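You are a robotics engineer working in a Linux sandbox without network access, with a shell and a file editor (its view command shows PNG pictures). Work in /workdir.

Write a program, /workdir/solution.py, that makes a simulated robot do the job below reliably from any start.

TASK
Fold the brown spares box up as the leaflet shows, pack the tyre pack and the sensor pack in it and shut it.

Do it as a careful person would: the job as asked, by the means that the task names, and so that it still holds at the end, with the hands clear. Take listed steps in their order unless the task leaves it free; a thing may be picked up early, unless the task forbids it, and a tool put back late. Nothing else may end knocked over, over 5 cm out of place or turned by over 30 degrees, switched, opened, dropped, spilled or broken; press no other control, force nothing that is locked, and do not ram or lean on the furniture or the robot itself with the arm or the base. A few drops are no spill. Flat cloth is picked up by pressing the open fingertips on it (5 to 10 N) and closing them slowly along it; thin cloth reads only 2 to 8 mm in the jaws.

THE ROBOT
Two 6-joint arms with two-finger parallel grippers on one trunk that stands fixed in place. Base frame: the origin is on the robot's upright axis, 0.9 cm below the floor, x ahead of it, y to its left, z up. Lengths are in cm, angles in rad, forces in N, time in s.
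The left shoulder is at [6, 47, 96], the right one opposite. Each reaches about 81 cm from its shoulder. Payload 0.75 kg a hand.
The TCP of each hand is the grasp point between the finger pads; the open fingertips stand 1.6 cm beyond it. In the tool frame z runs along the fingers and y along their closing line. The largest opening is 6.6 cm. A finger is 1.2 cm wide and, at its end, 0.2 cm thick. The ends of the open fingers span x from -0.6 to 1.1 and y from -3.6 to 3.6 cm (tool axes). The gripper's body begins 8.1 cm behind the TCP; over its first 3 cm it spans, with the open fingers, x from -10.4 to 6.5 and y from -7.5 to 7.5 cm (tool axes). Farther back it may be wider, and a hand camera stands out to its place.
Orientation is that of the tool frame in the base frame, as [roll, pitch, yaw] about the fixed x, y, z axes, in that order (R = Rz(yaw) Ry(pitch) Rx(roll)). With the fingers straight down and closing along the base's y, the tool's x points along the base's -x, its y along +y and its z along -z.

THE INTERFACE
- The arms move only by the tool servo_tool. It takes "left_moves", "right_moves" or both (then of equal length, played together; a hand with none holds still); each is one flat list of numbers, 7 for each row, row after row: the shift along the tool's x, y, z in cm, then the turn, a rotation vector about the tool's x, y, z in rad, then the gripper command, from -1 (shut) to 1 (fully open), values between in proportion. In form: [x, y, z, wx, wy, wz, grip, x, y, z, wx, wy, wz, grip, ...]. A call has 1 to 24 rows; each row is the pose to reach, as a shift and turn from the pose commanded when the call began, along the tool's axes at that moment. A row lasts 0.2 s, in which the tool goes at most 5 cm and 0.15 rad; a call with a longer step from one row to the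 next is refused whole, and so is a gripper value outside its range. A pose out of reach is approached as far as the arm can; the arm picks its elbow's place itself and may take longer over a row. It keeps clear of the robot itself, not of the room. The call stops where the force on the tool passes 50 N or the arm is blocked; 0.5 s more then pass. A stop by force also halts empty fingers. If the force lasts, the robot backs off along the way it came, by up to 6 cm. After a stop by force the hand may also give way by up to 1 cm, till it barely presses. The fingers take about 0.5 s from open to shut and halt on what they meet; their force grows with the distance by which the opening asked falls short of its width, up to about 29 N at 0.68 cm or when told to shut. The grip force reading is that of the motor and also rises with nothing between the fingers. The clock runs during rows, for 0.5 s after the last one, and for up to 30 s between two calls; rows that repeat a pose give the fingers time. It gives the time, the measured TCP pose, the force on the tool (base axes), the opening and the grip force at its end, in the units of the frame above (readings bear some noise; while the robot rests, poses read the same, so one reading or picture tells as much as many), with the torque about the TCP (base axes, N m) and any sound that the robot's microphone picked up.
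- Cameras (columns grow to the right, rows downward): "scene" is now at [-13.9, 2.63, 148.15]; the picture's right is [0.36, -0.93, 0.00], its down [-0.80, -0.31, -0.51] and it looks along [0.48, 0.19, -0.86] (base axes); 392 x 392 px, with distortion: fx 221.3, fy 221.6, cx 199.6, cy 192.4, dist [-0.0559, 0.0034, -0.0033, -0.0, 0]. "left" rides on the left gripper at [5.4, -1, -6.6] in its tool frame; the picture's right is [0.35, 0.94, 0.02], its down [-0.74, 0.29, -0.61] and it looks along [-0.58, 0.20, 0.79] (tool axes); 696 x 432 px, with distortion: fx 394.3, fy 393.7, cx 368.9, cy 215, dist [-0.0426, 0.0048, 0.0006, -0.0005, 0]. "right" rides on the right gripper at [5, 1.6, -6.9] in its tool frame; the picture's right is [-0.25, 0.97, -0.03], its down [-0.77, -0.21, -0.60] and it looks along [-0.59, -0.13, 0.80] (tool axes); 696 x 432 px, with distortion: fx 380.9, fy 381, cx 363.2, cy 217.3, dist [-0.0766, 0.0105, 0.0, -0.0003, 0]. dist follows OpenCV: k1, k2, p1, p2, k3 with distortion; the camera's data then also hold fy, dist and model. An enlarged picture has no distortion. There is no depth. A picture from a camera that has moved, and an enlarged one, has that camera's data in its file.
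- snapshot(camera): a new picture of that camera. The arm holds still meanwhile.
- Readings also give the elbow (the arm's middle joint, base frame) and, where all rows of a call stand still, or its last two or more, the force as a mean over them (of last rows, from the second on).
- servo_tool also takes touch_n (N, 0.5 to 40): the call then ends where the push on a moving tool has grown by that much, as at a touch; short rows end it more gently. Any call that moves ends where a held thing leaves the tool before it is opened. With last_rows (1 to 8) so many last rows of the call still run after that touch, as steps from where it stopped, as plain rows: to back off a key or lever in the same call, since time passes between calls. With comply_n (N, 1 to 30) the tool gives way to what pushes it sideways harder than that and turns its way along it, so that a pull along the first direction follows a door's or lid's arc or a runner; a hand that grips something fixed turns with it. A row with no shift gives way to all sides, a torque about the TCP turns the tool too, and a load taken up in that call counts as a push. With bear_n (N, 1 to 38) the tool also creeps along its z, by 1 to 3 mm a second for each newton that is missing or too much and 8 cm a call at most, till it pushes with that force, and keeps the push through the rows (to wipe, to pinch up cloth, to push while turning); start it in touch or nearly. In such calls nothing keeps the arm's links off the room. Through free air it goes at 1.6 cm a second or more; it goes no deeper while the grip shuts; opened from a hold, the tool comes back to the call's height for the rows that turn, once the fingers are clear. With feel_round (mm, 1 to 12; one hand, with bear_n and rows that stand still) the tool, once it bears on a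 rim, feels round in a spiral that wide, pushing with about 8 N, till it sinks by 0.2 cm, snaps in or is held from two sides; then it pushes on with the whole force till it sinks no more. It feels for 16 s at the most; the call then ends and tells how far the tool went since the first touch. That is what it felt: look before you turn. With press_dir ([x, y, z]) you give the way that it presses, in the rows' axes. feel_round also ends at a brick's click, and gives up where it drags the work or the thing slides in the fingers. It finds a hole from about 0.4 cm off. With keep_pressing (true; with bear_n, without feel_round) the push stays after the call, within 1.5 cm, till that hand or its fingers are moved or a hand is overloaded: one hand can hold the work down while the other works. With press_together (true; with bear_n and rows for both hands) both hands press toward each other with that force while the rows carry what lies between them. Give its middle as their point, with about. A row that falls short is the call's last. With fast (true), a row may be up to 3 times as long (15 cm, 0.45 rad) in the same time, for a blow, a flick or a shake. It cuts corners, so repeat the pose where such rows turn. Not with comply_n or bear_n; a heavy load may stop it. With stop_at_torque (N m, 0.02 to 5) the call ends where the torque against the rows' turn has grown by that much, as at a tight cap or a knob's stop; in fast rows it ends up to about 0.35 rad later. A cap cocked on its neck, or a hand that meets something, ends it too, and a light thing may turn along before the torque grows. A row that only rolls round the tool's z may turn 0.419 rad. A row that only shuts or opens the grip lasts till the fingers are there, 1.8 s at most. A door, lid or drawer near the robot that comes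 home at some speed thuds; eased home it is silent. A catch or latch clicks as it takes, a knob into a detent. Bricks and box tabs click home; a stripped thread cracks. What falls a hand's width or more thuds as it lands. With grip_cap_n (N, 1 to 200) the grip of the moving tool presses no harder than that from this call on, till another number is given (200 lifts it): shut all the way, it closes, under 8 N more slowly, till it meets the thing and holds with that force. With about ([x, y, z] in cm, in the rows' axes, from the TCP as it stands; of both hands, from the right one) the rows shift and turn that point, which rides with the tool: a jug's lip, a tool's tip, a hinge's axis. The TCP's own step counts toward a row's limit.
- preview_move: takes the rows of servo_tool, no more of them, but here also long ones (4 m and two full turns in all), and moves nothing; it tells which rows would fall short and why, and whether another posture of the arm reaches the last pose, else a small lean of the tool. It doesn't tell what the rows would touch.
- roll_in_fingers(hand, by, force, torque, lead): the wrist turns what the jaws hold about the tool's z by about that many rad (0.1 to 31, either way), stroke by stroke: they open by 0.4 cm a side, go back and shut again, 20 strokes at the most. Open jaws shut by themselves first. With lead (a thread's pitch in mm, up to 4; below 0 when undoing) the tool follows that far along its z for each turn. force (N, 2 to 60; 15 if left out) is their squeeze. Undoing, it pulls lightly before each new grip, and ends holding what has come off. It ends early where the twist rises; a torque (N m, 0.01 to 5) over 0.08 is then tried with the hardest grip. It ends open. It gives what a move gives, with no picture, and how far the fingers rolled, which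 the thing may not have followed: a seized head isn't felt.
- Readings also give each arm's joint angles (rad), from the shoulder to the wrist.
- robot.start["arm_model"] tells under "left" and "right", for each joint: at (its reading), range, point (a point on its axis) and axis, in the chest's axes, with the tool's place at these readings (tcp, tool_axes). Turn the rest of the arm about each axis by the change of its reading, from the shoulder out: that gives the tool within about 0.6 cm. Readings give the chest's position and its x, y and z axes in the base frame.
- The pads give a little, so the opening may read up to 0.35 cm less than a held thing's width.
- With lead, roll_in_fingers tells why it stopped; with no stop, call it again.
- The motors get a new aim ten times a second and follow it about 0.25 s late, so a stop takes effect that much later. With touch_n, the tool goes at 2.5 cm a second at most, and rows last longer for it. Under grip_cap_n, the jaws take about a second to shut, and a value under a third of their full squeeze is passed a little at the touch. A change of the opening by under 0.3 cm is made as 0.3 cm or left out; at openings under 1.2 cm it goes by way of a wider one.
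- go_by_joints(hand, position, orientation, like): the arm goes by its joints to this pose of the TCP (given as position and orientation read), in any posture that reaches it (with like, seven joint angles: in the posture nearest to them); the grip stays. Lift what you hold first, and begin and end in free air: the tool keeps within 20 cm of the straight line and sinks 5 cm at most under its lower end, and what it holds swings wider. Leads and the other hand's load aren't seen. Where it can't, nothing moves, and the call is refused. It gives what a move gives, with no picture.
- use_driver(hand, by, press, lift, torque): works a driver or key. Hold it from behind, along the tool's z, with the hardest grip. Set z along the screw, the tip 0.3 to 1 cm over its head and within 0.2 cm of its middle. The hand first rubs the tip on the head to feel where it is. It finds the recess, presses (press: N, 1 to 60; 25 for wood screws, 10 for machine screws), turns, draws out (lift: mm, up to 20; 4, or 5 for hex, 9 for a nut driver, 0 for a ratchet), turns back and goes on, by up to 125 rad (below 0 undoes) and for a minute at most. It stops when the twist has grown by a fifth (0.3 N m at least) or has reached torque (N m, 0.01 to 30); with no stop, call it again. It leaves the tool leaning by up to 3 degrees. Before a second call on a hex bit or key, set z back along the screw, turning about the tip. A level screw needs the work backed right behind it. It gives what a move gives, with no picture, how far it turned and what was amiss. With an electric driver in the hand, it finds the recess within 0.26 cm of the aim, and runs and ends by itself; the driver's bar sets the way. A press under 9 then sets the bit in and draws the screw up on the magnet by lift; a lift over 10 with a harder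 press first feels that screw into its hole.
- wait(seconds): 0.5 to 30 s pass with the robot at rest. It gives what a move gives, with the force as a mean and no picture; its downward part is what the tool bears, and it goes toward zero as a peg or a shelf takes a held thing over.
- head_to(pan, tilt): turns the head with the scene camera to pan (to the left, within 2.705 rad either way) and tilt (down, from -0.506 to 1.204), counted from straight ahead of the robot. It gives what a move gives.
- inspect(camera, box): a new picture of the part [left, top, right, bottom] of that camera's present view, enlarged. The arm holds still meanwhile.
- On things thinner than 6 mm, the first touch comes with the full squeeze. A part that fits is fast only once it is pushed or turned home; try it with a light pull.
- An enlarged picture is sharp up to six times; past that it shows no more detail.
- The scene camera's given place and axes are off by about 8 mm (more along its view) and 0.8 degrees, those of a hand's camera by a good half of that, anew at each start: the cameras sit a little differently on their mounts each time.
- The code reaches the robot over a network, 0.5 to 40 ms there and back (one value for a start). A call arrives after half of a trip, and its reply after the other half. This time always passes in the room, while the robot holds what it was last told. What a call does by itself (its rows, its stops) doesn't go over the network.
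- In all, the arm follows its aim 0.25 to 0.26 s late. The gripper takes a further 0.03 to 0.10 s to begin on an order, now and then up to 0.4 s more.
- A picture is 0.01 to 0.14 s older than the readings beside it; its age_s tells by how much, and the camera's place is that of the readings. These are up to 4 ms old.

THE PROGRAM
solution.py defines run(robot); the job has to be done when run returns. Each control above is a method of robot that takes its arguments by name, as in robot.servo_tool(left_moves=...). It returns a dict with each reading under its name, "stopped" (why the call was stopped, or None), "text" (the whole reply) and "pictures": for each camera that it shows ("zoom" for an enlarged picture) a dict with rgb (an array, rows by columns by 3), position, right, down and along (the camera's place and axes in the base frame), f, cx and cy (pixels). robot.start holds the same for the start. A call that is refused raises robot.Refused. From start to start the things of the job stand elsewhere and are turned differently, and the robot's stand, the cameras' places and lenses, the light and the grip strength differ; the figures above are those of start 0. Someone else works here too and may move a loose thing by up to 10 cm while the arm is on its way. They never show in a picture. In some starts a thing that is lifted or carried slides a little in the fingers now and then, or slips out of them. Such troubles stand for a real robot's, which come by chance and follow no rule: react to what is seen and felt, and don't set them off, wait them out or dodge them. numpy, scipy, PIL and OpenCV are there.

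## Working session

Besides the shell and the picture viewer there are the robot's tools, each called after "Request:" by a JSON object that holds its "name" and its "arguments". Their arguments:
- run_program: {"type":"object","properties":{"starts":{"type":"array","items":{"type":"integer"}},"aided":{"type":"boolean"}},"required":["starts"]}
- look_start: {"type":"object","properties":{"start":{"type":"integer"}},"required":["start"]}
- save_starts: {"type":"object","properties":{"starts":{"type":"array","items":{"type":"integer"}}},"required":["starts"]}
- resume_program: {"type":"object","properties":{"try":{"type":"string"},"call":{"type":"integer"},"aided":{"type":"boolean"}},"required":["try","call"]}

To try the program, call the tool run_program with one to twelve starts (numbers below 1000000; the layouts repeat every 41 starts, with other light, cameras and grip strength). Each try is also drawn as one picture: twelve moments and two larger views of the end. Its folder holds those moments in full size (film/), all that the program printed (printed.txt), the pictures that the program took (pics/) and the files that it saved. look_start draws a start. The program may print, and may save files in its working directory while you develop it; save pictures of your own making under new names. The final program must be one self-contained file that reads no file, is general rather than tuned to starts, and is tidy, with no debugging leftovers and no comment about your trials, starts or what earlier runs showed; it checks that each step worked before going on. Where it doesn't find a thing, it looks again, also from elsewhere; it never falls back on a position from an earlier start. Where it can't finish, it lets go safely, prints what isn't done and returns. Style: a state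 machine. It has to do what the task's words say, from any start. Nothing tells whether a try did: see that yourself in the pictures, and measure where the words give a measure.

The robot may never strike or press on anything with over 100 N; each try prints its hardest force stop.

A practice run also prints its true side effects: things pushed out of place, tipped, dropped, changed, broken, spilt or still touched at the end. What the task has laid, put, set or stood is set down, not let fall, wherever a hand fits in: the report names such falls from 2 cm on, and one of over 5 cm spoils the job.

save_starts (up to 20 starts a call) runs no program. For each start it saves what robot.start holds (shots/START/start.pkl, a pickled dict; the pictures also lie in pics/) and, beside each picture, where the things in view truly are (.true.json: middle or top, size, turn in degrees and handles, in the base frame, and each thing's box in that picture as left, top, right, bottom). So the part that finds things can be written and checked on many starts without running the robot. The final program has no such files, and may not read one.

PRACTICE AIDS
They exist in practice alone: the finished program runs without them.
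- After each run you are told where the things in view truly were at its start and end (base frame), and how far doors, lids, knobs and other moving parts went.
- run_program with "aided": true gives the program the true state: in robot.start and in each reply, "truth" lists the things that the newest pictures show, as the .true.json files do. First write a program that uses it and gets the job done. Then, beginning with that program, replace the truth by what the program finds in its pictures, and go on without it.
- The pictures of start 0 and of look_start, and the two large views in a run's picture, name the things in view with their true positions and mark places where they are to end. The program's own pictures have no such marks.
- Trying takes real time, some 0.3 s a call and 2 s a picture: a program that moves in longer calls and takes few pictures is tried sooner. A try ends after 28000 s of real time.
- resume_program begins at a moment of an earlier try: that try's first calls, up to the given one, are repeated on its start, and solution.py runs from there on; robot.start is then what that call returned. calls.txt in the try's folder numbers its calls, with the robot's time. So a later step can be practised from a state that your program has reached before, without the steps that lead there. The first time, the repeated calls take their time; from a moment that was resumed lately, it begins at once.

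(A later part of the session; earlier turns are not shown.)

```bash
cd /workdir && sed -n 184,208p src/h_scripts.py && cat src/i_plan.py src/j_job.py
```

```text
               *go_up(OTHER[hand], hold)]


def wing_scripts(side, angles, top=158, dwell=8):
    s = ACROSS[side]
    for twist, (tilt, hold_tilt) in itertools.product((0, 12, 24), ((32, 31), (24, 40))):
        hold = hold_key('right', -4 * s, 17, hold_tilt, 22)
        down, up = press_lid('right', hold, angles['lid'])
        yield [*down, *crease_moves('left', hold, s, HALF_LID, 22, twist, tilt, WING_WIDTH,
                                    angles[f'{side} wing'], top, dwell), *up]


def flap_scripts(angles, top=112, dwell=0.5):
    """Clamps the flap by its faces and turns it over."""
    def on_flap(lid, fold):
        return on_lid(0, lid, LID_LENGTH) + 1.2 * backward(lid + fold), lid + fold

    def clamping(fold, opening=0.0, back=0.0):
        return jaws_on('left', *on_flap(24, fold), opening, back)

    now, rest = angles['flap'], sprung_back(top)
    yield held_by_front([
        *go_round('left', *on_flap(angles['lid'], now), FLAP_WIDTH - 1),
        move('left', clamping(now, 2.5), clamping(now, 1.3), clamping(now), still_rows=3),
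        move('left', *map(clamping, np.linspace(now, top, 8)), dwell=dwell),
# ---------------------------------------------------------------- where to work

COMFORT = 2.5
SHIFT_COST = 6.0
IMPOSSIBLE = 100.0
PACK_ROOM = 12.0


@dataclass(frozen=True)
class Fold:
    """A stage of the folding: its scripts, best first, and the crease angles that it leaves."""
    scripts: object
    leaves: dict


def folds_in_order():
    folds = {'lid': Fold(lid_scripts, {'lid': 33})}
    for side in ('far', 'near'):
        folds[f'{side} side lift'] = Fold(partial(side_lift_scripts, side),
                                          {f'{side} side': 30, f'{side} wing': 14, 'lid': 27})
    for side in ('far', 'near'):
        folds[f'{side} side'] = Fold(partial(side_scripts, side), {f'{side} side': 87})
    for end, side in itertools.product(('back', 'front'), ACROSS):
        folds[f'{side} {end} ear'] = Fold(partial(ear_scripts, side, end), {f'{side} {end} ear': 88})
    folds['front wall lift'] = Fold(front_lift_scripts, {'front wall': 20, 'lid': 27})
    folds['front'] = Fold(front_scripts, {'front wall': 20, 'wall top': 62})
    folds['roll'] = Fold(roll_scripts, {'front wall': 90, 'wall top': 81, 'inner wall': 99})
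    folds['lock'] = Fold(lock_scripts, {'wall top': 81, 'inner wall': 99})
    for side in ACROSS:
        folds[f'{side} wing'] = Fold(partial(wing_scripts, side), {f'{side} wing': 94, 'lid': 8})
    folds['flap'] = Fold(flap_scripts, {'flap': 57, 'lid': 24})
    folds['back wall'] = Fold(back_wall_scripts, {'back wall': 45, 'lid': 26})
    folds['shut'] = Fold(shut_scripts, {'back wall': 90, 'lid': 90, 'flap': 88})
    return folds


FOLDS = folds_in_order()


def script_margin(script, room, places):
    """How many cm a script has to spare with its frame at each of the places."""
    origins, turns = stacked(places)
    margin = np.full(len(places), np.inf)
    for hand in SIDE:
        keys = {tuple(np.round(np.r_[key.p / (0.7, 2, 2), 6 * key.R[:, 2]])): key
                for key in keys_of(script, hand)}
        if keys:
            tips, R = stacked(keys.values())
            margin = np.minimum(margin, room.hand_margin(
                hand, origins[:, None] + tips @ np.swapaxes(turns, 1, 2), turns[:, None] @ R))
    return margin


def unease(margin):
    return np.clip(COMFORT - margin, 0, 20) ** 2 + IMPOSSIBLE * (margin < 0)


def script_costs(scripts, room, places):
    return np.array([unease(script_margin(script, room, places)) + 0.25 * rank
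                     for rank, script in enumerate(scripts)])


def best_script(scripts, room, place=BASE):
    """The script that suits the place best, in the base frame, or None if none can be done."""
    scripts = list(scripts)
    costs = script_costs(scripts, room, [place])[:, 0]
    return placed(scripts[costs.argmin()], place) if costs.min() < IMPOSSIBLE else None


def table_used(box, script):
    """Points in the box frame where the card or the hands come low enough to meet a pack."""
    hands = [key.p + np.r_[HAND_HULL, np.outer((0.5, -0.5), key.opening * EY)] @ key.R.T
             for hand in SIDE for key in keys_of(script, hand)]
    points = np.concatenate([box.rims()[0], *hands])
    return points[points[:, 2] < PACK_HEIGHT + 1]


class Planner:
    """Chooses places for the box where the arms reach and the leaflet and the platform are clear."""

    def __init__(self, room):
        self.room = room
        self.places = [Frame.level(x, y, room.height, yaw) for x, y, yaw in itertools.product(
            np.arange(30, 47, 1.25), np.arange(-16, 13, 2), np.arange(-24, 25, 6))]
        self.shapes, self.areas, self.scripts, box = {}, {}, {}, Box(BASE)
        for name, fold in FOLDS.items():
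            self.shapes[name], self.scripts[name] = box.rims()[0][::8], list(fold.scripts(box.angles))
            self.areas[name] = hull_of(table_used(box, self.scripts[name][0]))
            box = box.folded(fold.leaves)
        self.costs = {name: self.cost(name, self.places) for name in FOLDS}

    def cost(self, name, places):
        origins, turns = stacked(places)

        def placed(points):
            return origins[:, None] + points @ np.swapaxes(turns, 1, 2)

        resting = placed(np.array(list(itertools.product((-8, 8), (-14, 28), (0,)))))
        fits = np.minimum(self.room.off_leaflet(placed(self.shapes[name])).min(1) - 1,
                          depth_inside(self.room.table, resting).min(1) + 3)
        front = placed(self.shapes[name][:, 1].min() * EY)[:, 0]
        crowding = 0.1 * np.maximum(PACK_ROOM - depth_inside(self.room.table, front), 0)
        return script_costs(self.scripts[name], self.room, places).min(0) + unease(fits) + crowding

    def place_for(self, names, box):
        """Where the box should lie for the first of these folds, with few shifts for all of them."""
        origins, turns = stacked(self.places + [box.place])
        total = np.zeros(len(origins))
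        for name in reversed(names):
            total = (np.r_[self.costs[name], self.cost(name, [box.place])]
                     + np.minimum(total, total.min() + SHIFT_COST))
        total[:-1] += SHIFT_COST + 0.03 * vec(*map(box.place.distance, self.places))
        for index in np.argsort(total):
            if index == len(self.places) or self.can_slide(box, self.places[index]):
                return (self.places + [box.place])[index]

    def can_slide(self, box, goal):
        shape = box.place.local(box.rims()[0][::4])
        gaps = [self.room.off_leaflet(place(shape)).min() for place in way_between(box.place, goal, 8)]
        return min(gaps) >= min(gaps[0], 2) - 0.1

    def area_for(self, names, places):
        """The outline on the table that these folds need free, with the box at all of these places."""
        outline = np.pad(np.concatenate([self.areas[name] for name in names]), ((0, 0), (0, 1)))
        return hull_of(np.concatenate([place(outline) for place in places]))

    def spots_for(self, pack, others, area, later_area, box_area):
        """The best spots to carry a pack to and to push it to: out of the areas, and in easy reach."""
        room, start = self.room, pack.place.p
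        spots = level_grid((28.5, 66), (-56, 8), room.height, 1.5).reshape(-1, 3)
        spots = spots[norm(spots - start) > 2]
        lengths = norm(spots - start)
        behind = -6 * (spots - start) / lengths[:, None]
        ways = start + np.linspace(0.1, 1, 10)[:, None, None] * (spots - start)

        def short_of(needed, distance):
            return np.maximum(needed - distance, 0)

        def reach(hand, points):
            return norm((points - shoulder(hand))[..., :2])

        cost = (0.1 * lengths
                + 3 * short_of(2.5 + pack.size[0] / 2, -depth_inside(area, spots))
                + 0.6 * short_of(3 + pack.size[0] / 2, -depth_inside(later_area, spots))
                + 5 * short_of(5, depth_inside(room.table, spots))
                + 5 * short_of(min(8, room.off_leaflet(start)), room.off_leaflet(ways).min(0))
                + 0.5 * short_of(4, -depth_inside(box_area, ways).max(0))
                + 0.3 * short_of(reach('right', spots), 48) + 2 * short_of(reach('right', spots), 63))
        stretch = np.min([np.maximum(reach(hand, start + behind), reach(hand, spots + behind))
                          for hand in SIDE], 0)
        pushing = (10 * short_of(stretch, 70) + 10 * short_of(4, room.off_leaflet(start + behind))
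                   + 5 * short_of(5, lengths) + 5 * short_of(7, depth_inside(room.table, spots)))
        for other in others:
            cost += (2 * short_of(10, norm(spots - other.place.p))
                     + 0.7 * short_of(8, norm(ways - other.place.p).min(0)))
            pushing += 5 * short_of(3, -depth_inside(hull_of(other.corners()), start + behind))
        return spots[np.argsort(cost)[:15:3]], spots[np.argsort(cost + pushing)[:120:4]]


# ---------------------------------------------------------------- the job

@dataclass
class Creasing:
    """How far and how long a kind of crease is overfolded, to rest between `least` and `aim`."""
    least: float
    aim: float
    top: float
    dwell: float

    def learn(self, rest):
        wanted = self.top + np.clip((self.aim - rest) / 0.7, -12, 16)
        self.top = min(wanted, 168)
        self.dwell = min(self.dwell + 2 * (wanted - self.top), 30)


SIDES = [f'{side} side' for side in ACROSS]
FRONT_EARS = [f'{side} front ear' for side in ACROSS]
BACK_EARS = [f'{side} back ear' for side in ACROSS]
WINGS = [f'{side} wing' for side in ACROSS]
NEED_RAISED_LID = ['far side lift', 'near side lift', 'front wall lift', 'flap', 'back wall']
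MOST_TRIES = {'survey': 3, 'calibrate': 6, 'look': 90, 'decide': 120, 'clear': 12, 'shift': 14, 'pack': 8,
              'recover': 14}
MOST_TRIES_PER_FOLD = 6
HEAD_TILT = 0.98


class Job:
    """The state machine. Each state is a method that does its part and returns the next state."""

    def __init__(self, robot):
        self.rig = Rig(robot)
        self.pan = self.box = self.planner = self.calibrated_at = None
        self.goal = self.work_area = self.later_area = self.fold_name = self.pack_name = None
        self.packs, self.unsure, self.tries = {}, [], Counter()
        self.locked = False
        self.creasing = {'side': Creasing(82, 87, 150, 12), 'front ear': Creasing(76, 85, 146, 6),
                         'back ear': Creasing(87, 92, 153, 10), 'wing': Creasing(87, 93, 156, 8),
                         'flap': Creasing(48, 57, 110, 0.5)}

    def run(self):
        state = self.survey
        while state:
            try:
                self.count_try(state.__name__)
                state = state()
            except Trouble as trouble:
                print(f'{state.__name__}: {trouble}')
                state = self.recover
            except GiveUp as reason:
                state = self.give_up(reason)

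    def count_try(self, state):
        name = self.fold_name if state == 'fold' else state
        self.tries[name] += 1
        if self.tries[name] > MOST_TRIES.get(name, MOST_TRIES_PER_FOLD):
            raise GiveUp(f'"{name}" was tried too often')

    # -- what is known

    def is_rolled(self):
        angles = self.box.angles
        return angles['front wall'] > 78 and angles['wall top'] + angles['inner wall'] > 155

    def is_folded(self, name):
        angles, panel = self.box.angles, name.removesuffix(' lift')
        if self.is_rolled() and panel in (*SIDES, *FRONT_EARS, 'front wall', 'front', 'roll'):
            return True
        if panel in SIDES and any(angles[ear] > 30 for ear in carried_by(panel)[1:]):
            return True
        if panel != name:
            return angles[panel] > 12
        if name in BACK_EARS and not self.is_folded('lock'):
            return angles[name] > 60
        if self.creasing_of(name):
            return angles[name] >= self.creasing_of(name).least - 2 * max(self.tries[name] - 2, 0)
        return {'lid': True,
                'front': angles['front wall'] > 13 and angles['wall top'] + angles['inner wall'] > 45,
                'roll': False,
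                'lock': self.locked and self.is_rolled(),
                'back wall': angles['back wall'] > 30,
                'shut': angles['back wall'] > 80 and angles['back wall'] + angles['lid'] > 176}[name]

    def creasing_of(self, name):
        return self.creasing.get(name.removeprefix('near ').removeprefix('far '))

    def folds_left(self):
        folds = [name for name in FOLDS if not self.is_folded(name)]
        lid_is_low = self.box.angles['back wall'] + self.box.angles['lid'] < 14
        return ['lid', *folds] if lid_is_low and folds[0] in NEED_RAISED_LID else folds

    def is_packed(self, name):
        return (name in self.packs and
                abs(self.box.place.local(self.packs[name].corners())[:, :2]).max() < HALF_BASE - 1)

    def packs_outside(self):
        return {name: pack for name, pack in self.packs.items()
                if abs(self.box.place.local(pack.place.p)[:2]).max() > HALF_BASE}

    def is_free(self, pack):
        """Whether the open fingers have room on both sides of a pack."""
        fingers, card = pack.place(np.outer((-0.5, 0.5), FULL_OPENING * EY)), self.box.rims()[0]
        raised = card[card[:, 2] > self.rig.room.height + CARD]
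        return ((norm((raised[:, None] - fingers)[..., :2]) > 2.5).all()
                and all(depth_inside(hull_of(other.corners()), fingers).max() < -1.2
                        for other in self.packs.values() if other is not pack))

    # -- states

    def survey(self):
        """Finds the blank, the table and the leaflet, to a few cm."""
        rig, height = self.rig, PLATFORM_TOP - 9
        rig.park()
        self.pan = (0.1, 0.3, -0.05)[self.tries['survey'] - 1]
        rig.call('head_to', pan=self.pan, tilt=HEAD_TILT)
        blank = search_box(rig.look_around(), Box(Frame.level(42, 12, height, 0)), reach=32, swing=50)
        self.tie_scene_to(fit_box(rig.overview, blank)[0])
        return self.calibrate

    def calibrate(self):
        """Ties the arms and all three cameras to the blank, which also tells the table's height."""
        blank = calibrate_arms(self.rig, self.box)
        self.check_box_unmoved()
        self.tie_scene_to(blank)
        self.planner, self.calibrated_at = Planner(self.rig.room), blank.place
        return self.look

    def look(self):
        """With the hands out of the way, measures the box and the packs."""
        self.rig.park()
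        self.see_box()
        if self.box.angles['back wall'] + self.box.angles['lid'] < 100:
            self.see_packs()
        return self.decide

    def decide(self):
        folds = self.folds_left()
        if 'shut' not in folds:
            print('The box is folded, packed and shut.')
            return None
        self.fold_name, outside = folds[0], self.packs_outside()
        self.pack_name = next((name for name in PACK_SIZES if not self.is_packed(name)), None)
        if self.fold_name == 'shut' and self.pack_name:
            self.work_area = self.later_area = hull_of(self.box.rims()[0])
            return self.pack
        self.goal = self.planner.place_for(folds, self.box)
        self.work_area = self.planner.area_for(folds[:1], way_between(self.box.place, self.goal, 5))
        self.later_area = self.planner.area_for(folds[:-1] or folds, [self.goal])
        in_the_way = [name for name, pack in outside.items()
                      if depth_inside(self.work_area, pack.corners()).max() > -1]
        if in_the_way:
            self.pack_name = min(in_the_way, key=lambda name: outside[name].place.p[1])
            return self.clear
        if self.goal is not self.box.place:
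            return self.shift
        if not any(self.box.angles.values()) and self.box.place.distance(self.calibrated_at) > 12:
            return self.calibrate
        return self.fold

    def clear(self):
        """Brings a pack to where it is out of the way and easy to take; pushes it, if it can't be taken."""
        pack = self.packs[self.pack_name]
        others = [other for other in self.packs_outside().values() if other is not pack]
        carried, pushed = self.planner.spots_for(pack, others, self.work_area, self.later_area,
                                                 hull_of(self.box.rims()[0]))
        seats = [Frame.level(*spot, bearing(spot - shoulder('right'))) for spot in carried]
        self.play_best(*(carrying_scripts(pack, seat, OVER_CARD) for seat in seats if self.is_free(pack)),
                       *(pack_slide_scripts(pack, spot) for spot in pushed))
        return self.look

    def shift(self):
        """Slides the box to where both arms can work on it."""
        if self.is_rolled():
            self.play_best(tray_slide_scripts(self.box, self.goal))
        else:
            self.play_best(*(blank_slide_scripts(self.box, place)
                             for place in way_between(self.goal, self.box.place, 4)[:-1]))
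        return self.look

    def fold(self):
        name, creasing = self.fold_name, self.creasing_of(self.fold_name)
        manner = dict(top=creasing.top, dwell=creasing.dwell) if creasing else {}
        if name == 'roll':
            self.rig.clicks = 0
        self.unsure = list(FOLDS[name].leaves)
        self.play_best(placed(script, self.box.place)
                       for script in FOLDS[name].scripts(self.box.angles, **manner))
        self.locked = self.rig.clicks >= TABS or self.tries['lock'] >= 3
        self.box = self.box.folded(FOLDS[name].leaves)
        self.look()
        if creasing and self.box.angles[name] > 0.6 * creasing.aim:
            creasing.learn(self.box.angles[name])
        return self.decide

    def pack(self):
        if self.pack_name not in self.packs:
            raise GiveUp(f'the {self.pack_name} is nowhere to be seen')
        pack, seat = self.packs[self.pack_name], self.box.place @ PACK_SEATS[self.pack_name]
        script = self.is_free(pack) and best_script(carrying_scripts(pack, seat, OVER_WALLS), self.rig.room)
        if not script:
            return self.clear
        self.rig.play(script, self)
        self.packs[self.pack_name] = replace(pack, place=seat)
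        return self.look

    def recover(self):
        self.let_go()
        return self.look if self.planner else self.survey

    def give_up(self, reason):
        self.let_go()
        left = self.folds_left() + [name for name in PACK_SIZES if not self.is_packed(name)] \
            if self.planner else ['everything']
        print(f'Stopped, because {reason}. Not done: {", ".join(left)}.')

    # -- parts of the states

    def play_best(self, *choices):
        for scripts in choices:
            script = best_script(scripts, self.rig.room)
            if script:
                return self.rig.play(script, self)
        raise Trouble('the hands have no room for the next step')

    def let_go(self):
        for hand in SIDE:
            if self.planner and not self.rig.is_parked(hand):
                with suppress(Trouble):
                    self.rig.back_off(hand)
        with suppress(Trouble):
            self.rig.park()

    def tie_scene_to(self, blank):
        """Corrects the scene camera so that it shows the flat blank at this place."""
        rig = self.rig
        picture = rig.look_at(blank.rims()[0], 5)
        given = picture.camera
        locate_camera(picture, blank)
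        rig.scene_error @= given.inverse() @ picture.camera
        rig.card_colours['scene'] = card_colour(picture, blank)
        self.box, rig.room = blank, find_room(rig.look_around(), blank)

    def see_box(self):
        rig = self.rig
        doubtful = {carried for name in self.unsure for carried in carried_by(name)}
        sure = [name for name in PANELS if name not in doubtful]
        box, agreement = self.box, 0
        with suppress(Trouble):
            box, agreement = fit_box(rig.look_at(self.box.rims()[0], 3), self.box, sure)
        if agreement < 0.7:
            box = search_box(rig.look_around(), self.box, 40, 50, sure)
            picture = rig.look_at(box.rims()[0], 4)
            box, agreement = fit_box(picture, search_box(picture, box, 4, 4, sure), sure)
        if agreement < 0.4:
            raise Trouble('the box does not look as expected')
        self.box = box
        if self.unsure:
            self.see_angles()
        self.unsure = []

    def see_angles(self):
        pass

    def see_packs(self):
        """Looks for each pack where it was, then all over the table, then with the head turned."""
        rig = self.rig
        for name in PACK_SIZES:
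            last = self.packs.pop(name, None)
            pack = last and self.pack_near(name, last.place.p) or self.pack_in_view(name)
            if pack is None:
                for aside in (-0.6, 0.6, 0):
                    rig.call('head_to', pan=self.pan + aside, tilt=HEAD_TILT)
                    rig.look_around()
                    pack = pack or self.pack_in_view(name, 60 * aside)
            if pack:
                self.packs[name] = pack

    def pack_in_view(self, name, middle=-18):
        room, tried = self.rig.room, []
        picture = self.rig.look_at(vec(44, middle, room.height)[None], 30)
        for strength in COLOUR_STRENGTHS:
            for patch in pack_patches(picture, name, self.rig.card_colours['scene'], strength):
                spot = picture.on_level(patch, room.height + 1).mean(0)
                if depth_inside(room.table, spot) > -10 and all(norm(spot - other) > 3 for other in tried):
                    tried.append(spot)
                    pack = self.pack_near(name, spot)
                    if pack:
                        return pack

    def pack_near(self, name, spot, centred=False):
        picture, room = self.rig.look_at(spot[None], 11), self.rig.room
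        fits = [fit_pack(picture, patch, name, room.height) for strength in COLOUR_STRENGTHS
                for patch in pack_patches(picture, name, self.rig.card_colours['scene'], strength)[:1]]
        misfit, pack = min(fits, key=lambda fit: fit[0], default=(np.inf, None))
        if misfit < 3 and room.off_leaflet(pack.place.p) > 0:
            return pack if centred or norm(pack.place.p - spot) < 4 else self.pack_near(name, pack.place.p, True)

    # -- checks within scripts

    def check_box_unmoved(self):
        picture = self.rig.look_at(self.box.rims()[0], 3)
        self.rig.cover_arms(picture)
        box, agreement = fit_box(picture, self.box)
        if agreement < 0.45 or box.place.distance(self.box.place) > 1.1:
            raise Trouble('the box has moved')

    def check_pack_unmoved(self):
        hand = next(hand for hand in SIDE if not self.rig.is_parked(hand))
        picture, pack = self.rig.look_from(hand)[0], self.packs[self.pack_name]
        patches = pack_patches(picture, self.pack_name, self.rig.card_colours[hand], COLOUR_STRENGTHS[1])
        spots = [picture.on_level(patch, pack.place.p[2] + PACK_HEIGHT) for patch in patches]
        if not spots or np.percentile(depth_inside(hull_of(pack.corners()), np.concatenate(spots)), 20) < -2:
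            raise Trouble(f'the {self.pack_name} has moved')

    def check_pack_held(self):
        if abs(self.rig.tips('right').opening - self.packs[self.pack_name].size[1]) > 1:
            raise Trouble(f'the {self.pack_name} is not in the fingers')

    def check_wall_held(self):
        if not 0.4 < self.rig.tips('right').opening < 1.5:
            raise Trouble('the front wall is not in the fingers')


def run(robot):
    Job(robot).run()
```

```bash
cd /workdir && cat src/a_head.py src/b_arm.py src/f_rig.py
```

```text
"""Folds a roll-end card box from its flat blank, packs two packs in it and shuts it.

Lengths are in cm and forces in N. Joint angles are in radians, all other angles in degrees.
The box frame has its origin on the table under the middle of the box's base: u runs from
the near side to the far side, v from the front wall to the lid, and z up.
"""
import itertools
import re
from collections import Counter
from contextlib import suppress
from dataclasses import dataclass, field, replace
from functools import partial

import cv2
import numpy as np
from scipy.optimize import least_squares
from scipy.spatial.transform import Rotation


class Trouble(Exception):
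    """A step did not go as planned; the job looks again and goes on from what it sees."""


class GiveUp(Exception):
    """The job cannot be finished."""


# ---------------------------------------------------------------- geometry

EX, EY, EZ = np.eye(3)


def vec(*values):
    return np.array(values, float)


def sind(angle):
    return np.sin(np.radians(angle))


def cosd(angle):
    return np.cos(np.radians(angle))


def norm(vectors):
    return np.linalg.norm(vectors, axis=-1)


def bearing(vector):
    return np.degrees(np.arctan2(vector[1], vector[0]))


def rotation(rotvec):
    return Rotation.from_rotvec(rotvec).as_matrix()


def rotvec(matrix):
    return Rotation.from_matrix(matrix).as_rotvec()


def about(axis, radians):
    """Rotation matrices about one unit axis, for an angle or an array of angles."""
    skew = np.cross(np.eye(3), axis)
    radians = np.asarray(radians, float)[..., None, None]
    return np.eye(3) + np.sin(radians) * skew + (1 - np.cos(radians)) * (skew @ skew)


def turn(axis, degrees):
    return about(axis, np.radians(degrees))


@dataclass(frozen=True)
class Frame:
    """A rigid placement. Calling it takes points from the frame to the frame's parent."""
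    p: np.ndarray
    R: np.ndarray

    @staticmethod
    def level(x, y, z, yaw):
        return Frame(vec(x, y, z), turn(EZ, yaw))

    @staticmethod
    def hinged(pivot, axis, angle):
        R = turn(axis, angle)
        return Frame(pivot - R @ pivot, R)

    @property
    def yaw(self):
        return bearing(self.R[:, 0])

    def __call__(self, points):
        return np.asarray(points, float) @ self.R.T + self.p

    def __matmul__(self, other):
        return Frame(self(other.p), self.R @ other.R)

    def local(self, points):
        return (np.asarray(points, float) - self.p) @ self.R

    def inverse(self):
        return Frame(-self.p @ self.R, self.R.T)

    def nudged(self, change):
        """Shifted by change[:3] and turned by change[3:], both in its own axes."""
        return self @ Frame(change[:3], rotation(np.radians(change[3:])))

    def change_to(self, other):
        return np.r_[self.local(other.p), np.degrees(rotvec(self.R.T @ other.R))]

    def distance(self, other, lever=20):
        """How far a point at `lever` from the origin lies apart in the two frames, at most."""
        change = self.change_to(other)
        return norm(change[:3]) + lever * np.radians(norm(change[3:]))


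BASE = Frame(np.zeros(3), np.eye(3))


# ---------------------------------------------------------------- the arms

SIDE = {'left': 1, 'right': -1}
OTHER = {'left': 'right', 'right': 'left'}
JOINT_LOW = vec(-3.054, -1.815, 0.035, -3.054, -1.832, -3.054)
JOINT_HIGH = vec(3.054, 1.221, 3.106, 3.054, 2.199, 3.054)
UPPER_ARM, FOREARM, HAND = vec(6, 0, 30), 30.0, 20.0
FINGERTIP = vec(0.15, 0, 1.6)

# How far each soft joint gives: per N m of weight, per N m of push, and to its own friction.
JOINT_SAG = np.radians([0, 0.172, 0.11, 1.5, 0.85, 0])
JOINT_GIVE = np.radians([0.85, 0.25, 0.27, 1.5, 0.85, 2.5])
JOINT_LAG = np.radians([0.29, 0.62, 0.45, 0.1, 0.1, 0.33])
JOINT_REVERSAL_TORQUE = vec(0.15, 0.5, 0.35, 0.05, 0.05, 0.05)

# Outer corners of the gripper's body and the wrist, in tool axes from the fingertips.
HAND_HULL = np.array([[6.5, 0, -8.3], [-10.4, 2.2, -9.7], [-10.4, -2.2, -9.7], [-11, 0, -14],
                      *itertools.product((-2, 2), (-7.5, 7.5), (-9.7,)),
                      *itertools.product((-3, 3), (-3.5, 3.5), (-21.6,))])


def shoulder(hand):
    return vec(6, 47 * SIDE[hand], 96)


def links(hand, joints):
    """The tool's frame, and a point on and the direction of each joint's axis."""
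    roll = -SIDE[hand] * EZ
    spans = (0 * EZ, UPPER_ARM, FOREARM * EZ, 0 * EZ, 0 * EZ, HAND * EZ)
    p, R, points, axes = shoulder(hand), np.eye(3), [], []
    for axis, angle, span in zip((roll, EY, EY, roll, EY, roll), joints, spans):
        points.append(p)
        axes.append(R @ axis)
        R = R @ about(axis, angle)
        p = p + R @ span
    return Frame(p, R), np.array(points), np.array(axes)


def solve_arm(hand, tips, R):
    """Joint angles for fingertip poses (arrays of them too), and the reach left to spare."""
    roll = -SIDE[hand]
    wrist = tips - R @ (FINGERTIP + HAND * EZ) - shoulder(hand)
    upper, crank = norm(UPPER_ARM), np.arctan2(UPPER_ARM[0], UPPER_ARM[2])
    bend = np.arccos(np.clip(
        (norm(wrist) ** 2 - upper ** 2 - FOREARM ** 2) / (2 * upper * FOREARM), -1, 1))
    swing = np.arctan2(wrist[..., 1], wrist[..., 0])
    lift = (np.arctan2(norm(wrist[..., :2]), wrist[..., 2]) - crank
            - np.arctan2(FOREARM * np.sin(bend), upper + FOREARM * np.cos(bend)))
    rest = about(EY, -(lift + bend + crank)) @ about(EZ, -swing) @ R
    joints = np.stack([roll * swing, lift, bend + crank,
                       roll * np.arctan2(rest[..., 1, 2], rest[..., 0, 2]),
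                       np.arccos(np.clip(rest[..., 2, 2], -1, 1)),
                       roll * np.arctan2(rest[..., 2, 1], -rest[..., 2, 0])], -1)
    return joints, upper + FOREARM - norm(wrist)


def with_wrist_flipped(joints):
    """The other posture for the same pose: the wrist bent the other way."""
    return (joints * (1, 1, 1, 1, -1, 1) + np.pi * vec(1, 1, 1, 2, 1, 2)) % (2 * np.pi) - np.pi


def posture_margins(hand, tips, R):
    """Roughly how many cm a run of poses stays from full stretch, limits and a straight wrist.

    The run goes along the last axis of the poses. The margins are for the plain wrist, then for
    the flipped one.
    """
    plain, spare = solve_arm(hand, tips, R)
    common = np.minimum.reduce([spare - 0.6, 25 * (2.7 - plain[..., 2]), 15 * (plain[..., 4] - 0.1)])
    margins = []
    for joints in (plain, with_wrist_flipped(plain)):
        to_limit = np.minimum(joints - JOINT_LOW, JOINT_HIGH - joints).min(-1)
        wraps = np.ptp(joints, axis=-2).max(-1) > 4.5
        margins.append(np.minimum(common, 25 * (to_limit - 0.08)).min(-1) - 20 * wraps)
    return np.array(margins)


def weight_torques(tool, points, axes):
    top, elbow, wrist = points[0], points[2], points[3]
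    masses = [(1, (top + elbow) / 2, 0.8), (2, elbow + 0.35 * (wrist - elbow), 0.35),
              (3, elbow + 0.8 * (wrist - elbow), 0.45), (4, wrist + tool.R @ vec(0, 0, 4), 0.2),
              (5, wrist + tool.R @ vec(-1.5, 0, 9), 0.6)]
    torques = np.zeros(6)
    for joint, centre, kg in masses:
        torques[:joint + 1] -= np.cross(axes, centre - points)[:joint + 1, 2] * kg * 0.0981
    return torques


def attitude(heading, tilt, bank=0):
    """Fingers down with their tips leading toward `heading` by `tilt`, and to its left by `bank`.

    The jaws close across the heading.
    """
    return turn(EZ, heading) @ turn(EX, bank) @ turn(EY, 180 - tilt)


def tip_drop(R):
    """How far the lowest corner of a leaning fingertip lies under its middle."""
    return 0.45 * abs(R[2, 0]) + 0.2 * abs(R[2, 1])


@dataclass(frozen=True)
class Key:
    """A key pose: the point between the fingertips, the tool's axes, its opening and its push."""
    p: np.ndarray
    R: np.ndarray
    opening: float = 0.0
    push: np.ndarray = field(default_factory=lambda: np.zeros(3))

    def placed(self, frame):
        return Key(frame(self.p), frame.R @ self.R, self.opening, frame.R @ self.push)

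    def pushing(self, *push):
        return replace(self, push=vec(*push))

    def opened(self, opening):
        return Key(self.p, self.R, opening)

    def raised_to(self, height):
        return Key(vec(*self.p[:2], height), self.R, self.opening)

    def toward(self, other, part):
        return Key(self.p + part * (other.p - self.p),
                   self.R @ rotation(part * rotvec(self.R.T @ other.R)),
                   self.opening + part * (other.opening - self.opening),
                   self.push + part * (other.push - self.push))


def stacked(keys):
    return np.array([key.p for key in keys]), np.array([key.R for key in keys])


class Arm:
    """One arm's calibration, and the commands that bring its true fingertips to a key pose."""

    def __init__(self, hand):
        self.hand = hand
        self.zero_errors = np.zeros(6)
        self.camera_error = np.zeros(6)
        self.read_joints = self.aimed_joints = self.commanded = self.key = None
        self.friction_side = np.zeros(6)
        self.flipped = False

    def tool(self):
        return links(self.hand, self.read_joints + self.zero_errors)[0]

    def choose_wrist(self, keys):
        plain, flipped = posture_margins(self.hand, *stacked(keys))
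        self.flipped = plain < min(flipped, 2.5)

    def joints_for(self, key):
        joints, spare = solve_arm(self.hand, key.p, key.R)
        joints = (with_wrist_flipped(joints) if self.flipped else joints) - self.zero_errors
        if spare <= 0 or (joints < JOINT_LOW).any() or (joints > JOINT_HIGH).any():
            raise Trouble(f'the {self.hand} hand cannot reach {key.p.round(1)}')
        return joints

    def command_for(self, key, push_change=np.zeros(3)):
        """The tool pose to ask for, so that weight, friction and push leave the tips at `key`."""
        joints = self.joints_for(key)
        tool, points, axes = links(self.hand, joints)
        levers = np.cross(axes, tool(FINGERTIP) - points) / 100
        drive = ((joints - self.aimed_joints) / np.radians(0.08)
                 + levers @ push_change / JOINT_REVERSAL_TORQUE)
        self.friction_side = np.clip(self.friction_side + drive, -1, 1)
        self.aimed_joints = joints
        return links(self.hand, joints - JOINT_SAG * weight_torques(tool, points, axes)
                     + JOINT_LAG * self.friction_side + JOINT_GIVE * (levers @ key.push))[0]


# ---------------------------------------------------------------- moving and looking

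FULL_OPENING = 6.6
FULL_GRIP = 200
ROWS_PER_CALL = 24


@dataclass(frozen=True)
class Fly:
    """A hand goes through free air to a key pose."""
    hand: str
    key: Key

    @property
    def paths(self):
        return {self.hand: [self.key]}


@dataclass(frozen=True)
class Move:
    """Hands follow key poses together, in rows of at most `stride` cm and `swing` degrees."""
    paths: dict
    stride: float = 1.5
    swing: float = 5.2
    still_rows: int = 1
    dwell: float = 0.0
    grip: float = FULL_GRIP
    carrying: bool = False
    unless_clicked: bool = False


@dataclass(frozen=True)
class Check:
    """The job makes sure of something, by its method of this name, before the script goes on."""
    name: str
    paths: dict = field(default_factory=dict)


def move(hand, *keys, **manner):
    return Move({hand: keys}, **manner)


def keys_of(script, hand):
    return [key for step in script for key in step.paths.get(hand, ())]


def placed(script, frame):
    """A script whose key poses are given in a frame, taken to that frame's parent."""
    return [Fly(step.hand, step.key.placed(frame)) if isinstance(step, Fly) else
            replace(step, paths={hand: [key.placed(frame) for key in path]
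                                 for hand, path in step.paths.items()}) for step in script]


def parked(hand):
    return Key(vec(31, 50 * SIDE[hand], 98), attitude(0, 0))


class Rig:
    """The robot, with its arms and its cameras corrected as far as they are calibrated."""

    def __init__(self, robot):
        self.robot = robot
        self.arms = {hand: Arm(hand) for hand in SIDE}
        self.room = self.overview = self.readings = None
        self.scene_error = BASE
        self.card_colours = {}
        self.clicks = 0
        self.note(robot.start)

    def note(self, reply):
        if 'left_position' in reply:
            self.readings = reply
            for hand, arm in self.arms.items():
                arm.read_joints = np.delete(reply[f'{hand}_joint angles'], 2)
        self.clicks += sum(line.count('click') for line in re.findall('heard:.*', reply['text']))

    def call(self, control, **arguments):
        try:
            reply = getattr(self.robot, control)(**arguments)
        except self.robot.Refused as refusal:
            raise Trouble(f'{control} was refused: {refusal}') from None
        self.note(reply)
        return reply

    def tips(self, hand):
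        """Where the fingertips are now."""
        tool = self.arms[hand].tool()
        return Key(tool(FINGERTIP), tool.R, max(self.readings[f'{hand}_width'], 0))

    def flight_margin(self, hand, stations):
        """By how much a way in joint angles keeps clear, or at least as clear as its ends."""
        way = np.concatenate([np.linspace(a, b, 9) for a, b in zip(stations, stations[1:])])
        hull = np.array([links(hand, joints)[0](FINGERTIP + np.r_[HAND_HULL, [[0, 0, 0]]])
                         for joints in way + self.arms[hand].zero_errors])
        margins = (self.room.off_leaflet(hull).min(1) - 4,
                   hull[..., 2].min(1) - self.room.height - 10)
        return min(margin.min() - min(0, margin[0], margin[-1]) + 0.5 for margin in margins)

    def route(self, hand, goal):
        start = self.arms[hand].read_joints
        if self.room is None or self.flight_margin(hand, [start, goal]) > 0:
            return []
        bends = itertools.product((0, 0.15, -0.15), (0, -0.15, -0.3, -0.5), (0, 0.25, 0.5))
        for bend in sorted(bends, key=norm):
            station = np.clip((start + goal) / 2 + (*bend, 0, 0, 0), JOINT_LOW, JOINT_HIGH)
            if self.flight_margin(hand, [start, station, goal]) > 0:
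                return [station]
        raise Trouble(f'the {hand} hand has no clear way')

    def fly(self, hand, key, keys_to_come=()):
        arm = self.arms[hand]
        arm.choose_wrist([key, *keys_to_come])
        goal = arm.joints_for(key)
        for joints in [*self.route(hand, goal), goal]:
            arm.aimed_joints, arm.key = arm.read_joints, None
            tool = arm.command_for(key) if joints is goal else links(hand, joints)[0]
            reply = self.call('go_by_joints', hand=hand, position=tool.p.tolist(),
                              orientation=Rotation.from_matrix(tool.R).as_euler('xyz').tolist(),
                              like=np.insert(joints, 2, 0).tolist())
            if reply['stopped']:
                raise Trouble(reply['stopped'])
        arm.commanded, arm.key = tool, key.opened(self.tips(hand).opening)

    def take_over(self, hand):
        """Goes on from where the hand is, after a stop has dropped its last command."""
        arm = self.arms[hand]
        arm.commanded = links(hand, arm.read_joints)[0]
        if arm.key is None:
            arm.key, arm.aimed_joints = self.tips(hand), arm.read_joints

    def rows_for(self, step):
        """For each row, each moving hand's tool pose to ask for and its opening."""
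        rows = []
        for index in range(max(map(len, step.paths.values()))):
            legs = {hand: (self.arms[hand].key, path[min(index, len(path) - 1)])
                    for hand, path in step.paths.items()}
            count = max(1, *(int(np.ceil(max(
                norm(b.p - a.p) / step.stride, np.degrees(norm(rotvec(a.R.T @ b.R))) / step.swing,
                norm(b.push - a.push) / 6) - 1e-6)) for a, b in legs.values()))
            for part in np.arange(1, count + 1) / count:
                rows.append({})
                for hand, (a, b) in legs.items():
                    key, arm = a.toward(b, part), self.arms[hand]
                    push_change = (b.push - a.push) / count * (norm(b.p - a.p) < 0.01)
                    rows[-1][hand], arm.key = (arm.command_for(key, push_change), key.opening), b
        return rows + rows[-1:] * step.still_rows

    def eased(self, rows):
        """The rows, with more put in wherever one lies too far from the one before."""
        last, result = {hand: self.arms[hand].commanded for hand in rows[0]}, []
        for row in rows:
            changes = {hand: last[hand].change_to(tool) for hand, (tool, _) in row.items()}
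            count = 1 + int(max(max(norm(c[:3]) / 4.5, norm(c[3:]) / 8.4) for c in changes.values()))
            result += [{hand: (last[hand].nudged(changes[hand] * part / count), row[hand][1])
                        for hand in row} for part in range(1, count + 1)]
            last = {hand: tool for hand, (tool, _) in row.items()}
        return result

    def resumed(self, rows):
        """The rows to go on with after a stop, which has also eased a hand that only holds."""
        busy = {hand: (arm.commanded, arm.key.opening) for hand, arm in self.arms.items()
                if hand in rows[0] or not self.is_parked(hand)}
        for hand in busy:
            self.take_over(hand)
        return self.eased([{**busy, **row} for row in rows])

    def follow(self, step):
        rows = self.eased(self.rows_for(step))
        while rows:
            batch, moves = rows[:ROWS_PER_CALL], {}
            for hand in batch[0]:
                arm, numbers = self.arms[hand], []
                for tool, opening in (row[hand] for row in batch):
                    change = arm.commanded.change_to(tool)
                    numbers += [*change[:3], *np.radians(change[3:]),
                                np.clip(2 * opening / FULL_OPENING - 1, -1, 1)]
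                moves[f'{hand}_moves'], arm.commanded = list(map(float, numbers)), batch[-1][hand][0]
            stopped = self.call('servo_tool', grip_cap_n=step.grip, **moves)['stopped']
            if stopped and (step.carrying or 'held thing' not in stopped):
                raise Trouble(stopped)
            if stopped:
                at_row = re.search(r'row (\d+)', stopped)
                rows = self.resumed(rows[(int(at_row[1]) if at_row else len(batch)) - 1:])
            else:
                rows = rows[ROWS_PER_CALL:]
        if step.dwell:
            self.call('wait', seconds=float(np.clip(step.dwell, 0.5, 30)))

    def play(self, script, checker=None):
        for step in script:
            if isinstance(step, Check):
                getattr(checker, step.name)()
            elif isinstance(step, Fly):
                self.fly(step.hand, step.key, keys_of(script, step.hand))
            elif not (step.unless_clicked and self.clicks >= TABS):
                self.follow(step)

    def is_parked(self, hand):
        return norm(self.tips(hand).p - parked(hand).p) < 4

    def back_off(self, hand):
        """Eases the hand's push and its grip, and draws it out the way that its fingers point."""
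        self.arms[hand].key = None
        self.take_over(hand)
        now = self.arms[hand].key
        gripping = now.opening > 0.15 and self.readings[f'{hand}_grasp_force'] > 2
        loose = now.opened(min(now.opening + 1.5 * gripping, FULL_OPENING))
        for back, up in ((14, 0), (8, 4), (0, 10), (3, 3)):
            out = replace(loose, p=loose.p - back * loose.R[:, 2] + up * EZ)
            if self.room.hand_margin(hand, *stacked([out])) > 0:
                return self.follow(move(hand, loose, loose, loose, out))

    def cover_arms(self, picture):
        for hand, arm in self.arms.items():
            tool, points, _ = links(hand, arm.read_joints + arm.zero_errors)
            scale = picture.focal[0] / norm(tool.p - picture.camera.p)
            picture.cover(tool(FINGERTIP + np.r_[HAND_HULL, [[0, 3.6, 0], [0, -3.6, 0]]]), int(1.5 * scale))
            picture.cover(points[2:4], int(6 * scale))

    def park(self):
        for hand in SIDE:
            if not self.is_parked(hand):
                self.fly(hand, parked(hand))

    def look_around(self):
        self.overview = Picture(self.call('snapshot', camera='scene')['pictures']['scene'])
        self.overview.camera @= self.scene_error
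        return self.overview

    def look_at(self, points, border):
        """An enlarged scene picture of the points, with a border in cm."""
        pixels = self.overview.project(np.concatenate(
            [points + border * way for way in (EX, -EX, EY, -EY)]))
        size = self.overview.rgb.shape[0]
        half = min(np.ptp(pixels, axis=0).max(), size) / 2
        middle = np.clip((pixels.min(0) + pixels.max(0)) / 2, half, size - half)
        part = [int(edge) for edge in (*(middle - half), *(middle + half))]
        picture = Picture(self.call('inspect', camera='scene', box=part)['pictures']['zoom'])
        picture.camera @= self.scene_error
        return picture

    def look_from(self, hand):
        """A picture from a hand's camera with the fingers covered, and the camera's given mount."""
        picture = Picture(self.call('snapshot', camera=hand)['pictures'][hand])
        arm, half = self.arms[hand], self.tips(hand).opening / 2
        mount = links(hand, arm.read_joints)[0].inverse() @ picture.camera
        picture.camera = (arm.tool() @ mount).nudged(arm.camera_error)
        tip, middle, root = (list(itertools.product(width, (half, outside), [depth]))
                             for width, outside, depth in (((-0.6, 1.1), half + 0.3, 1.6),
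                                                           ((-1.6, 2.0), half + 2.4, -3.4),
                                                           ((-2.0, 2.4), 0.6 * half + 4, -5)))
        for side, corners in itertools.product((1, -1), (tip + middle, middle + root)):
            picture.cover(arm.tool()(corners * vec(1, side, 1)), 18)
        return picture, mount
```

```bash
cd /workdir && grep -n "def back_wall_scripts" -A22 /tmp/src_twist/h_scripts.py; grep -n "def side_scripts" -A12 src/h_scripts.py; cat dev/rs; cat dev/x2.py; cat dev/o; cat dev/f; ls; ls /tmp/data | tail -20
```

```text
361:def back_wall_scripts(angles, dwell=10):
362-    """Reaches under the lid and stands the back wall upright, to crease it."""
363-    def under(wall, reach, tilt, bend=0):
364-        return from_behind(on_lid(wall, lid + bend, reach, -0.4), tilt)
365-
366-    lid = angles['lid']
367-    way_up = [under(wall, reach, tilt) for wall, reach, tilt in (
368-        (0, 12, 54), (8, 10, 64), (18, 8, 75), (30, 7, 85), (44, 6, 88), (56, 6, 88), (66, 6, 85),
369-        (76, 6, 80), (86, 6, 80), (94, 6, 80))]
370-    yield held_by_front([
371-        Fly('left', from_behind((0, 40, 17), 40)),
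372-        move('left', from_behind((0, 37, 8), 42), from_behind((0, 33, 1.2), 46),
373-             from_behind((0, 28, 1.2), 46), stride=2.5),
374-        move('left', *way_up, under(90, 6, 80, 16), stride=2, swing=7, dwell=dwell),
375-        move('left', under(90, 6, 84), under(76, 6, 84), under(62, 6, 88), under(44, 6, 88),
376-             from_behind((0, 23, 8.5), 85), from_behind((0, 31, 12), 70),
377-             from_behind((0, 33, 20), 45), stride=2, swing=7)])
378-
379-
380-def shut_scripts(angles):
381-    """One hand brings the lid over; the other, astride the flap's crease, tucks the flap in."""
382-    def pushing_lid(wall, lid, tilt):
383-        return from_behind(on_lid(wall, max(lid, min(angles['lid'], 40)), 7.1 + lid / 80, -0.35), tilt)
177:def side_scripts(side, angles, top=152, dwell=12):
178-    s = ACROSS[side]
179-    for twist, tilt, hand in itertools.product((0, 12, 24), (33, 42), ('right', 'left')):
180-        hold = hold_key(OTHER[hand], -4 * s, -1.5 * SIDE[hand], 32, 21, 90)
181-        yield [*come_down(OTHER[hand], hold), UNMOVED,
182-               *crease_moves(hand, hold, s, HALF_BASE, 2.5 * SIDE[hand], twist, tilt, SIDE_HEIGHT,
183-                             angles[f'{side} side'], top, dwell),
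184-               *go_up(OTHER[hand], hold)]
185-
186-
187-def wing_scripts(side, angles, top=158, dwell=8):
188-    s = ACROSS[side]
189-    for twist, (tilt, hold_tilt) in itertools.product((0, 12, 24), ((32, 31), (24, 40))):
#!/usr/bin/env python3
# rs run call 'python settings' [extra files]: a dev build that goes on from a saved state (run '-' for none)
import sys,glob,pickle,subprocess
run,call,code,*extra=sys.argv[1:]
subprocess.run(['/workdir/dev/mk','dev',*extra])
with open('/workdir/solution.py','a') as f:
    if run!='-':
        d=glob.glob(f'/workdir/runs/{run}*')[0]; g=glob.glob(f'/tmp/data/{run}*.st') or [d+'/states.pkl']; S=pickle.load(open(g[0],'rb'))
        f.write(f'\nDEV.resume={S[int(call)]!r}\nDEV.n={call}\n'); print(d)
    f.write('\n'+code+'\n')

def see_angles(s):
    DEV.note=('see_angles', s.fold_name, s.pack_name, list(s.unsure))
    lid=any(n in carried_by('back wall') for n in s.unsure)
    b=s.box; names=carried_by('back wall') if lid else [n for n in PANELS if n not in carried_by('back wall')]
    s.rig.look_at(b.rims(names)[0],3)
    for n in s.unsure:
        if tname(n) not in DEV.seen: DEV.note=('extra',); s.rig.look_at(b.frames[n](PANELS[n].outline),5)
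    s.box=b.folded(true_angles())
Job.see_angles=see_angles
def cpu(s):
    DEV.note=('check_pack_unmoved', s.fold_name, s.pack_name, (s.packs[s.pack_name].place.p,s.packs[s.pack_name].place.yaw,s.packs[s.pack_name].size))
    s.rig.look_from(next(hand for hand in SIDE if not s.rig.is_parked(hand))); s.rig.look_at(s.packs[s.pack_name].corners(), 12)
    if norm((DEV.T[s.pack_name]['centre']-s.packs[s.pack_name].place.p)[:2])>1.5: raise Trouble('pack moved')
Job.check_pack_unmoved=cpu
#!/bin/bash
# o [n] [lines]: print out.txt of the last n runs, and keep their logs in /tmp/data
mkdir -p /tmp/data
for r in $(ls -d /workdir/runs/* | tail -${1:-1}); do b=$(basename $r); echo "== $b"; [ -f $r/log.pkl ] && mv $r/log.pkl /tmp/data/$b.pkl; [ -f $r/states.pkl ] && mv $r/states.pkl /tmp/data/$b.st; cut -c1-220 $r/out.txt | head -${2:-70}; done
#!/usr/bin/env python3
# f run [cols] [size] [slice] [note]: contact sheet of a run's film pictures
import sys; sys.path.insert(0,'/workdir/dev')
from L import *
a=sys.argv[1:]+[None]*5; S=int(a[2] or 300); ims=[]
for name,Lg in logs(a[0]):
    E=[e for e in Lg if e['note'] and e['note'][0]==(a[4] or 'film')]
    if a[3]: E=eval('E['+a[3]+']') if ':' in a[3] else [e for e in E if e['n'] in eval(a[3]+',')]
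    for e in E:
        im=cv2.resize(e['pic']['rgb'],(S,S),interpolation=cv2.INTER_AREA if S<392 else cv2.INTER_CUBIC); cv2.putText(im,str(e['n']),(3,14),0,.5,(255,255,0)); ims.append(im)
sheet(ims,int(a[1] or 5),'/tmp/a.png'); print(len(ims))
dev
pics
runs
shots
solution.py
src
start0
082_start51.pkl
082_start51.st
082_start52.pkl
082_start52.st
082_start53.pkl
082_start53.st
082_start55.pkl
082_start55.st
082_start56.pkl
082_start56.st
082_start57.pkl
082_start57.st
082_start60.pkl
082_start60.st
083_start5.pkl
083_start5.st
084_start5.pkl
084_start5.st
085_start6.pkl
085_start6.st
```

```bash
cd /workdir && cat dev/mk; ls dev; cat dev/dev.py 2>/dev/null | head -150; cat dev/L.py
```

```text
#!/bin/bash
# mk: final program; mk dev [extra files]: with the development wrapper
cd /workdir; cat src/[a-y]_*.py > solution.py
if [ "$1" = dev ]; then shift; cd dev; cat z_dev.py "$@" >> ../solution.py; fi
python3 -c "compile(open('/workdir/solution.py').read(),'s','exec')"
L.py
c1.py
ca.py
cv.py
e1.py
e2.py
e3.py
ed.py
f
fit0.py
lay.py
lib0.py
lib1.py
lib2.py
mk
o
o2
p1.py
p2.py
pk.py
plat.pkl
r.py
r_full.py
rooms.pkl
rs
s1.py
s2.py
s3.py
s4.py
s5.py
s6.py
sim.py
t1.py
t2.py
t3.py
t4.py
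t5.py
u.py
v.py
x1.py
x2.py
x3.py
x4.py
z_dev.py
# loads the program's sources for offline work
import sys,glob,pickle,json,os,time,types
sys.path.insert(0,'/workdir/dev')
from u import load,sheet
for _f in sorted(glob.glob('/workdir/src/[a-y]_*.py')): exec(compile(open(_f).read(),_f,'exec'))
np.set_printoptions(precision=2,suppress=True,linewidth=170)
if os.path.exists('/tmp/a.png'): os.remove('/tmp/a.png')
def draw(pic,*sets,scale=1):
    im=np.clip(pic.rgb*(1-.3*pic.covered[...,None]*vec(0,1,1)),0,255).astype(np.uint8); im=cv2.resize(im,None,fx=scale,fy=scale,interpolation=cv2.INTER_CUBIC)
    for P,c in zip(sets,[(255,0,0),(0,0,255),(255,255,0),(0,255,255),(255,0,255)]):
        for x in pic.project(P): cv2.circle(im,tuple(np.clip(((x+.5)*scale-.5)*8,-9999,99999).round().astype(int).tolist()),7,c,-1,cv2.LINE_AA,3)
    return im
def truth(i):
    T={}
    for f in glob.glob(f'/workdir/shots/{i}/pics/*.true.json'):
        for t in json.load(open(f))['things']: T[t['name']]=t
    return T
def tplace(t,dz=None): return Frame.level(*t['centre'][:2],t['foot_top_z'][0],t['yaw'])
def logs(pat):
    for f in sorted(glob.glob(f'/tmp/data/{pat}*.pkl')):
        L=pickle.load(open(f,'rb'))
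        for e in L:
            e['cam'],p=list(e['pics'].items())[0]; p['rgb']=cv2.imdecode(p['rgb'],1); e['pic']=p; e['note']=e['note'] or ('',)
        yield os.path.basename(f)[:-4],L
class DEV: T={}; seen=[]
_s=open('/workdir/dev/z_dev.py').read(); exec(_s[_s.index('def true_place'):_s.index('_run =')])
def tp(e): DEV.T=e['T']; DEV.seen=e['seen']; return true_place()
def fake(e,cal=False):
    r=dict(e['readings']); r['pictures']={e['cam']:e['pic']}
    rig=Rig(types.SimpleNamespace(start=r,snapshot=lambda **k:r,Refused=KeyError))
    if cal:
        for h,a in rig.arms.items(): a.zero_errors,a.camera_error=e['cal'][h]
    return rig
def spic(e):
    p=Picture(e['pic']); p.camera=p.camera@Frame(*e['se2']) if 'se2' in e else Frame(*e['scene_error'])@p.camera; return p
def ebox(e): return Box(Frame.level(*e['box'][0],e['box'][1]),e['box'][2])
```

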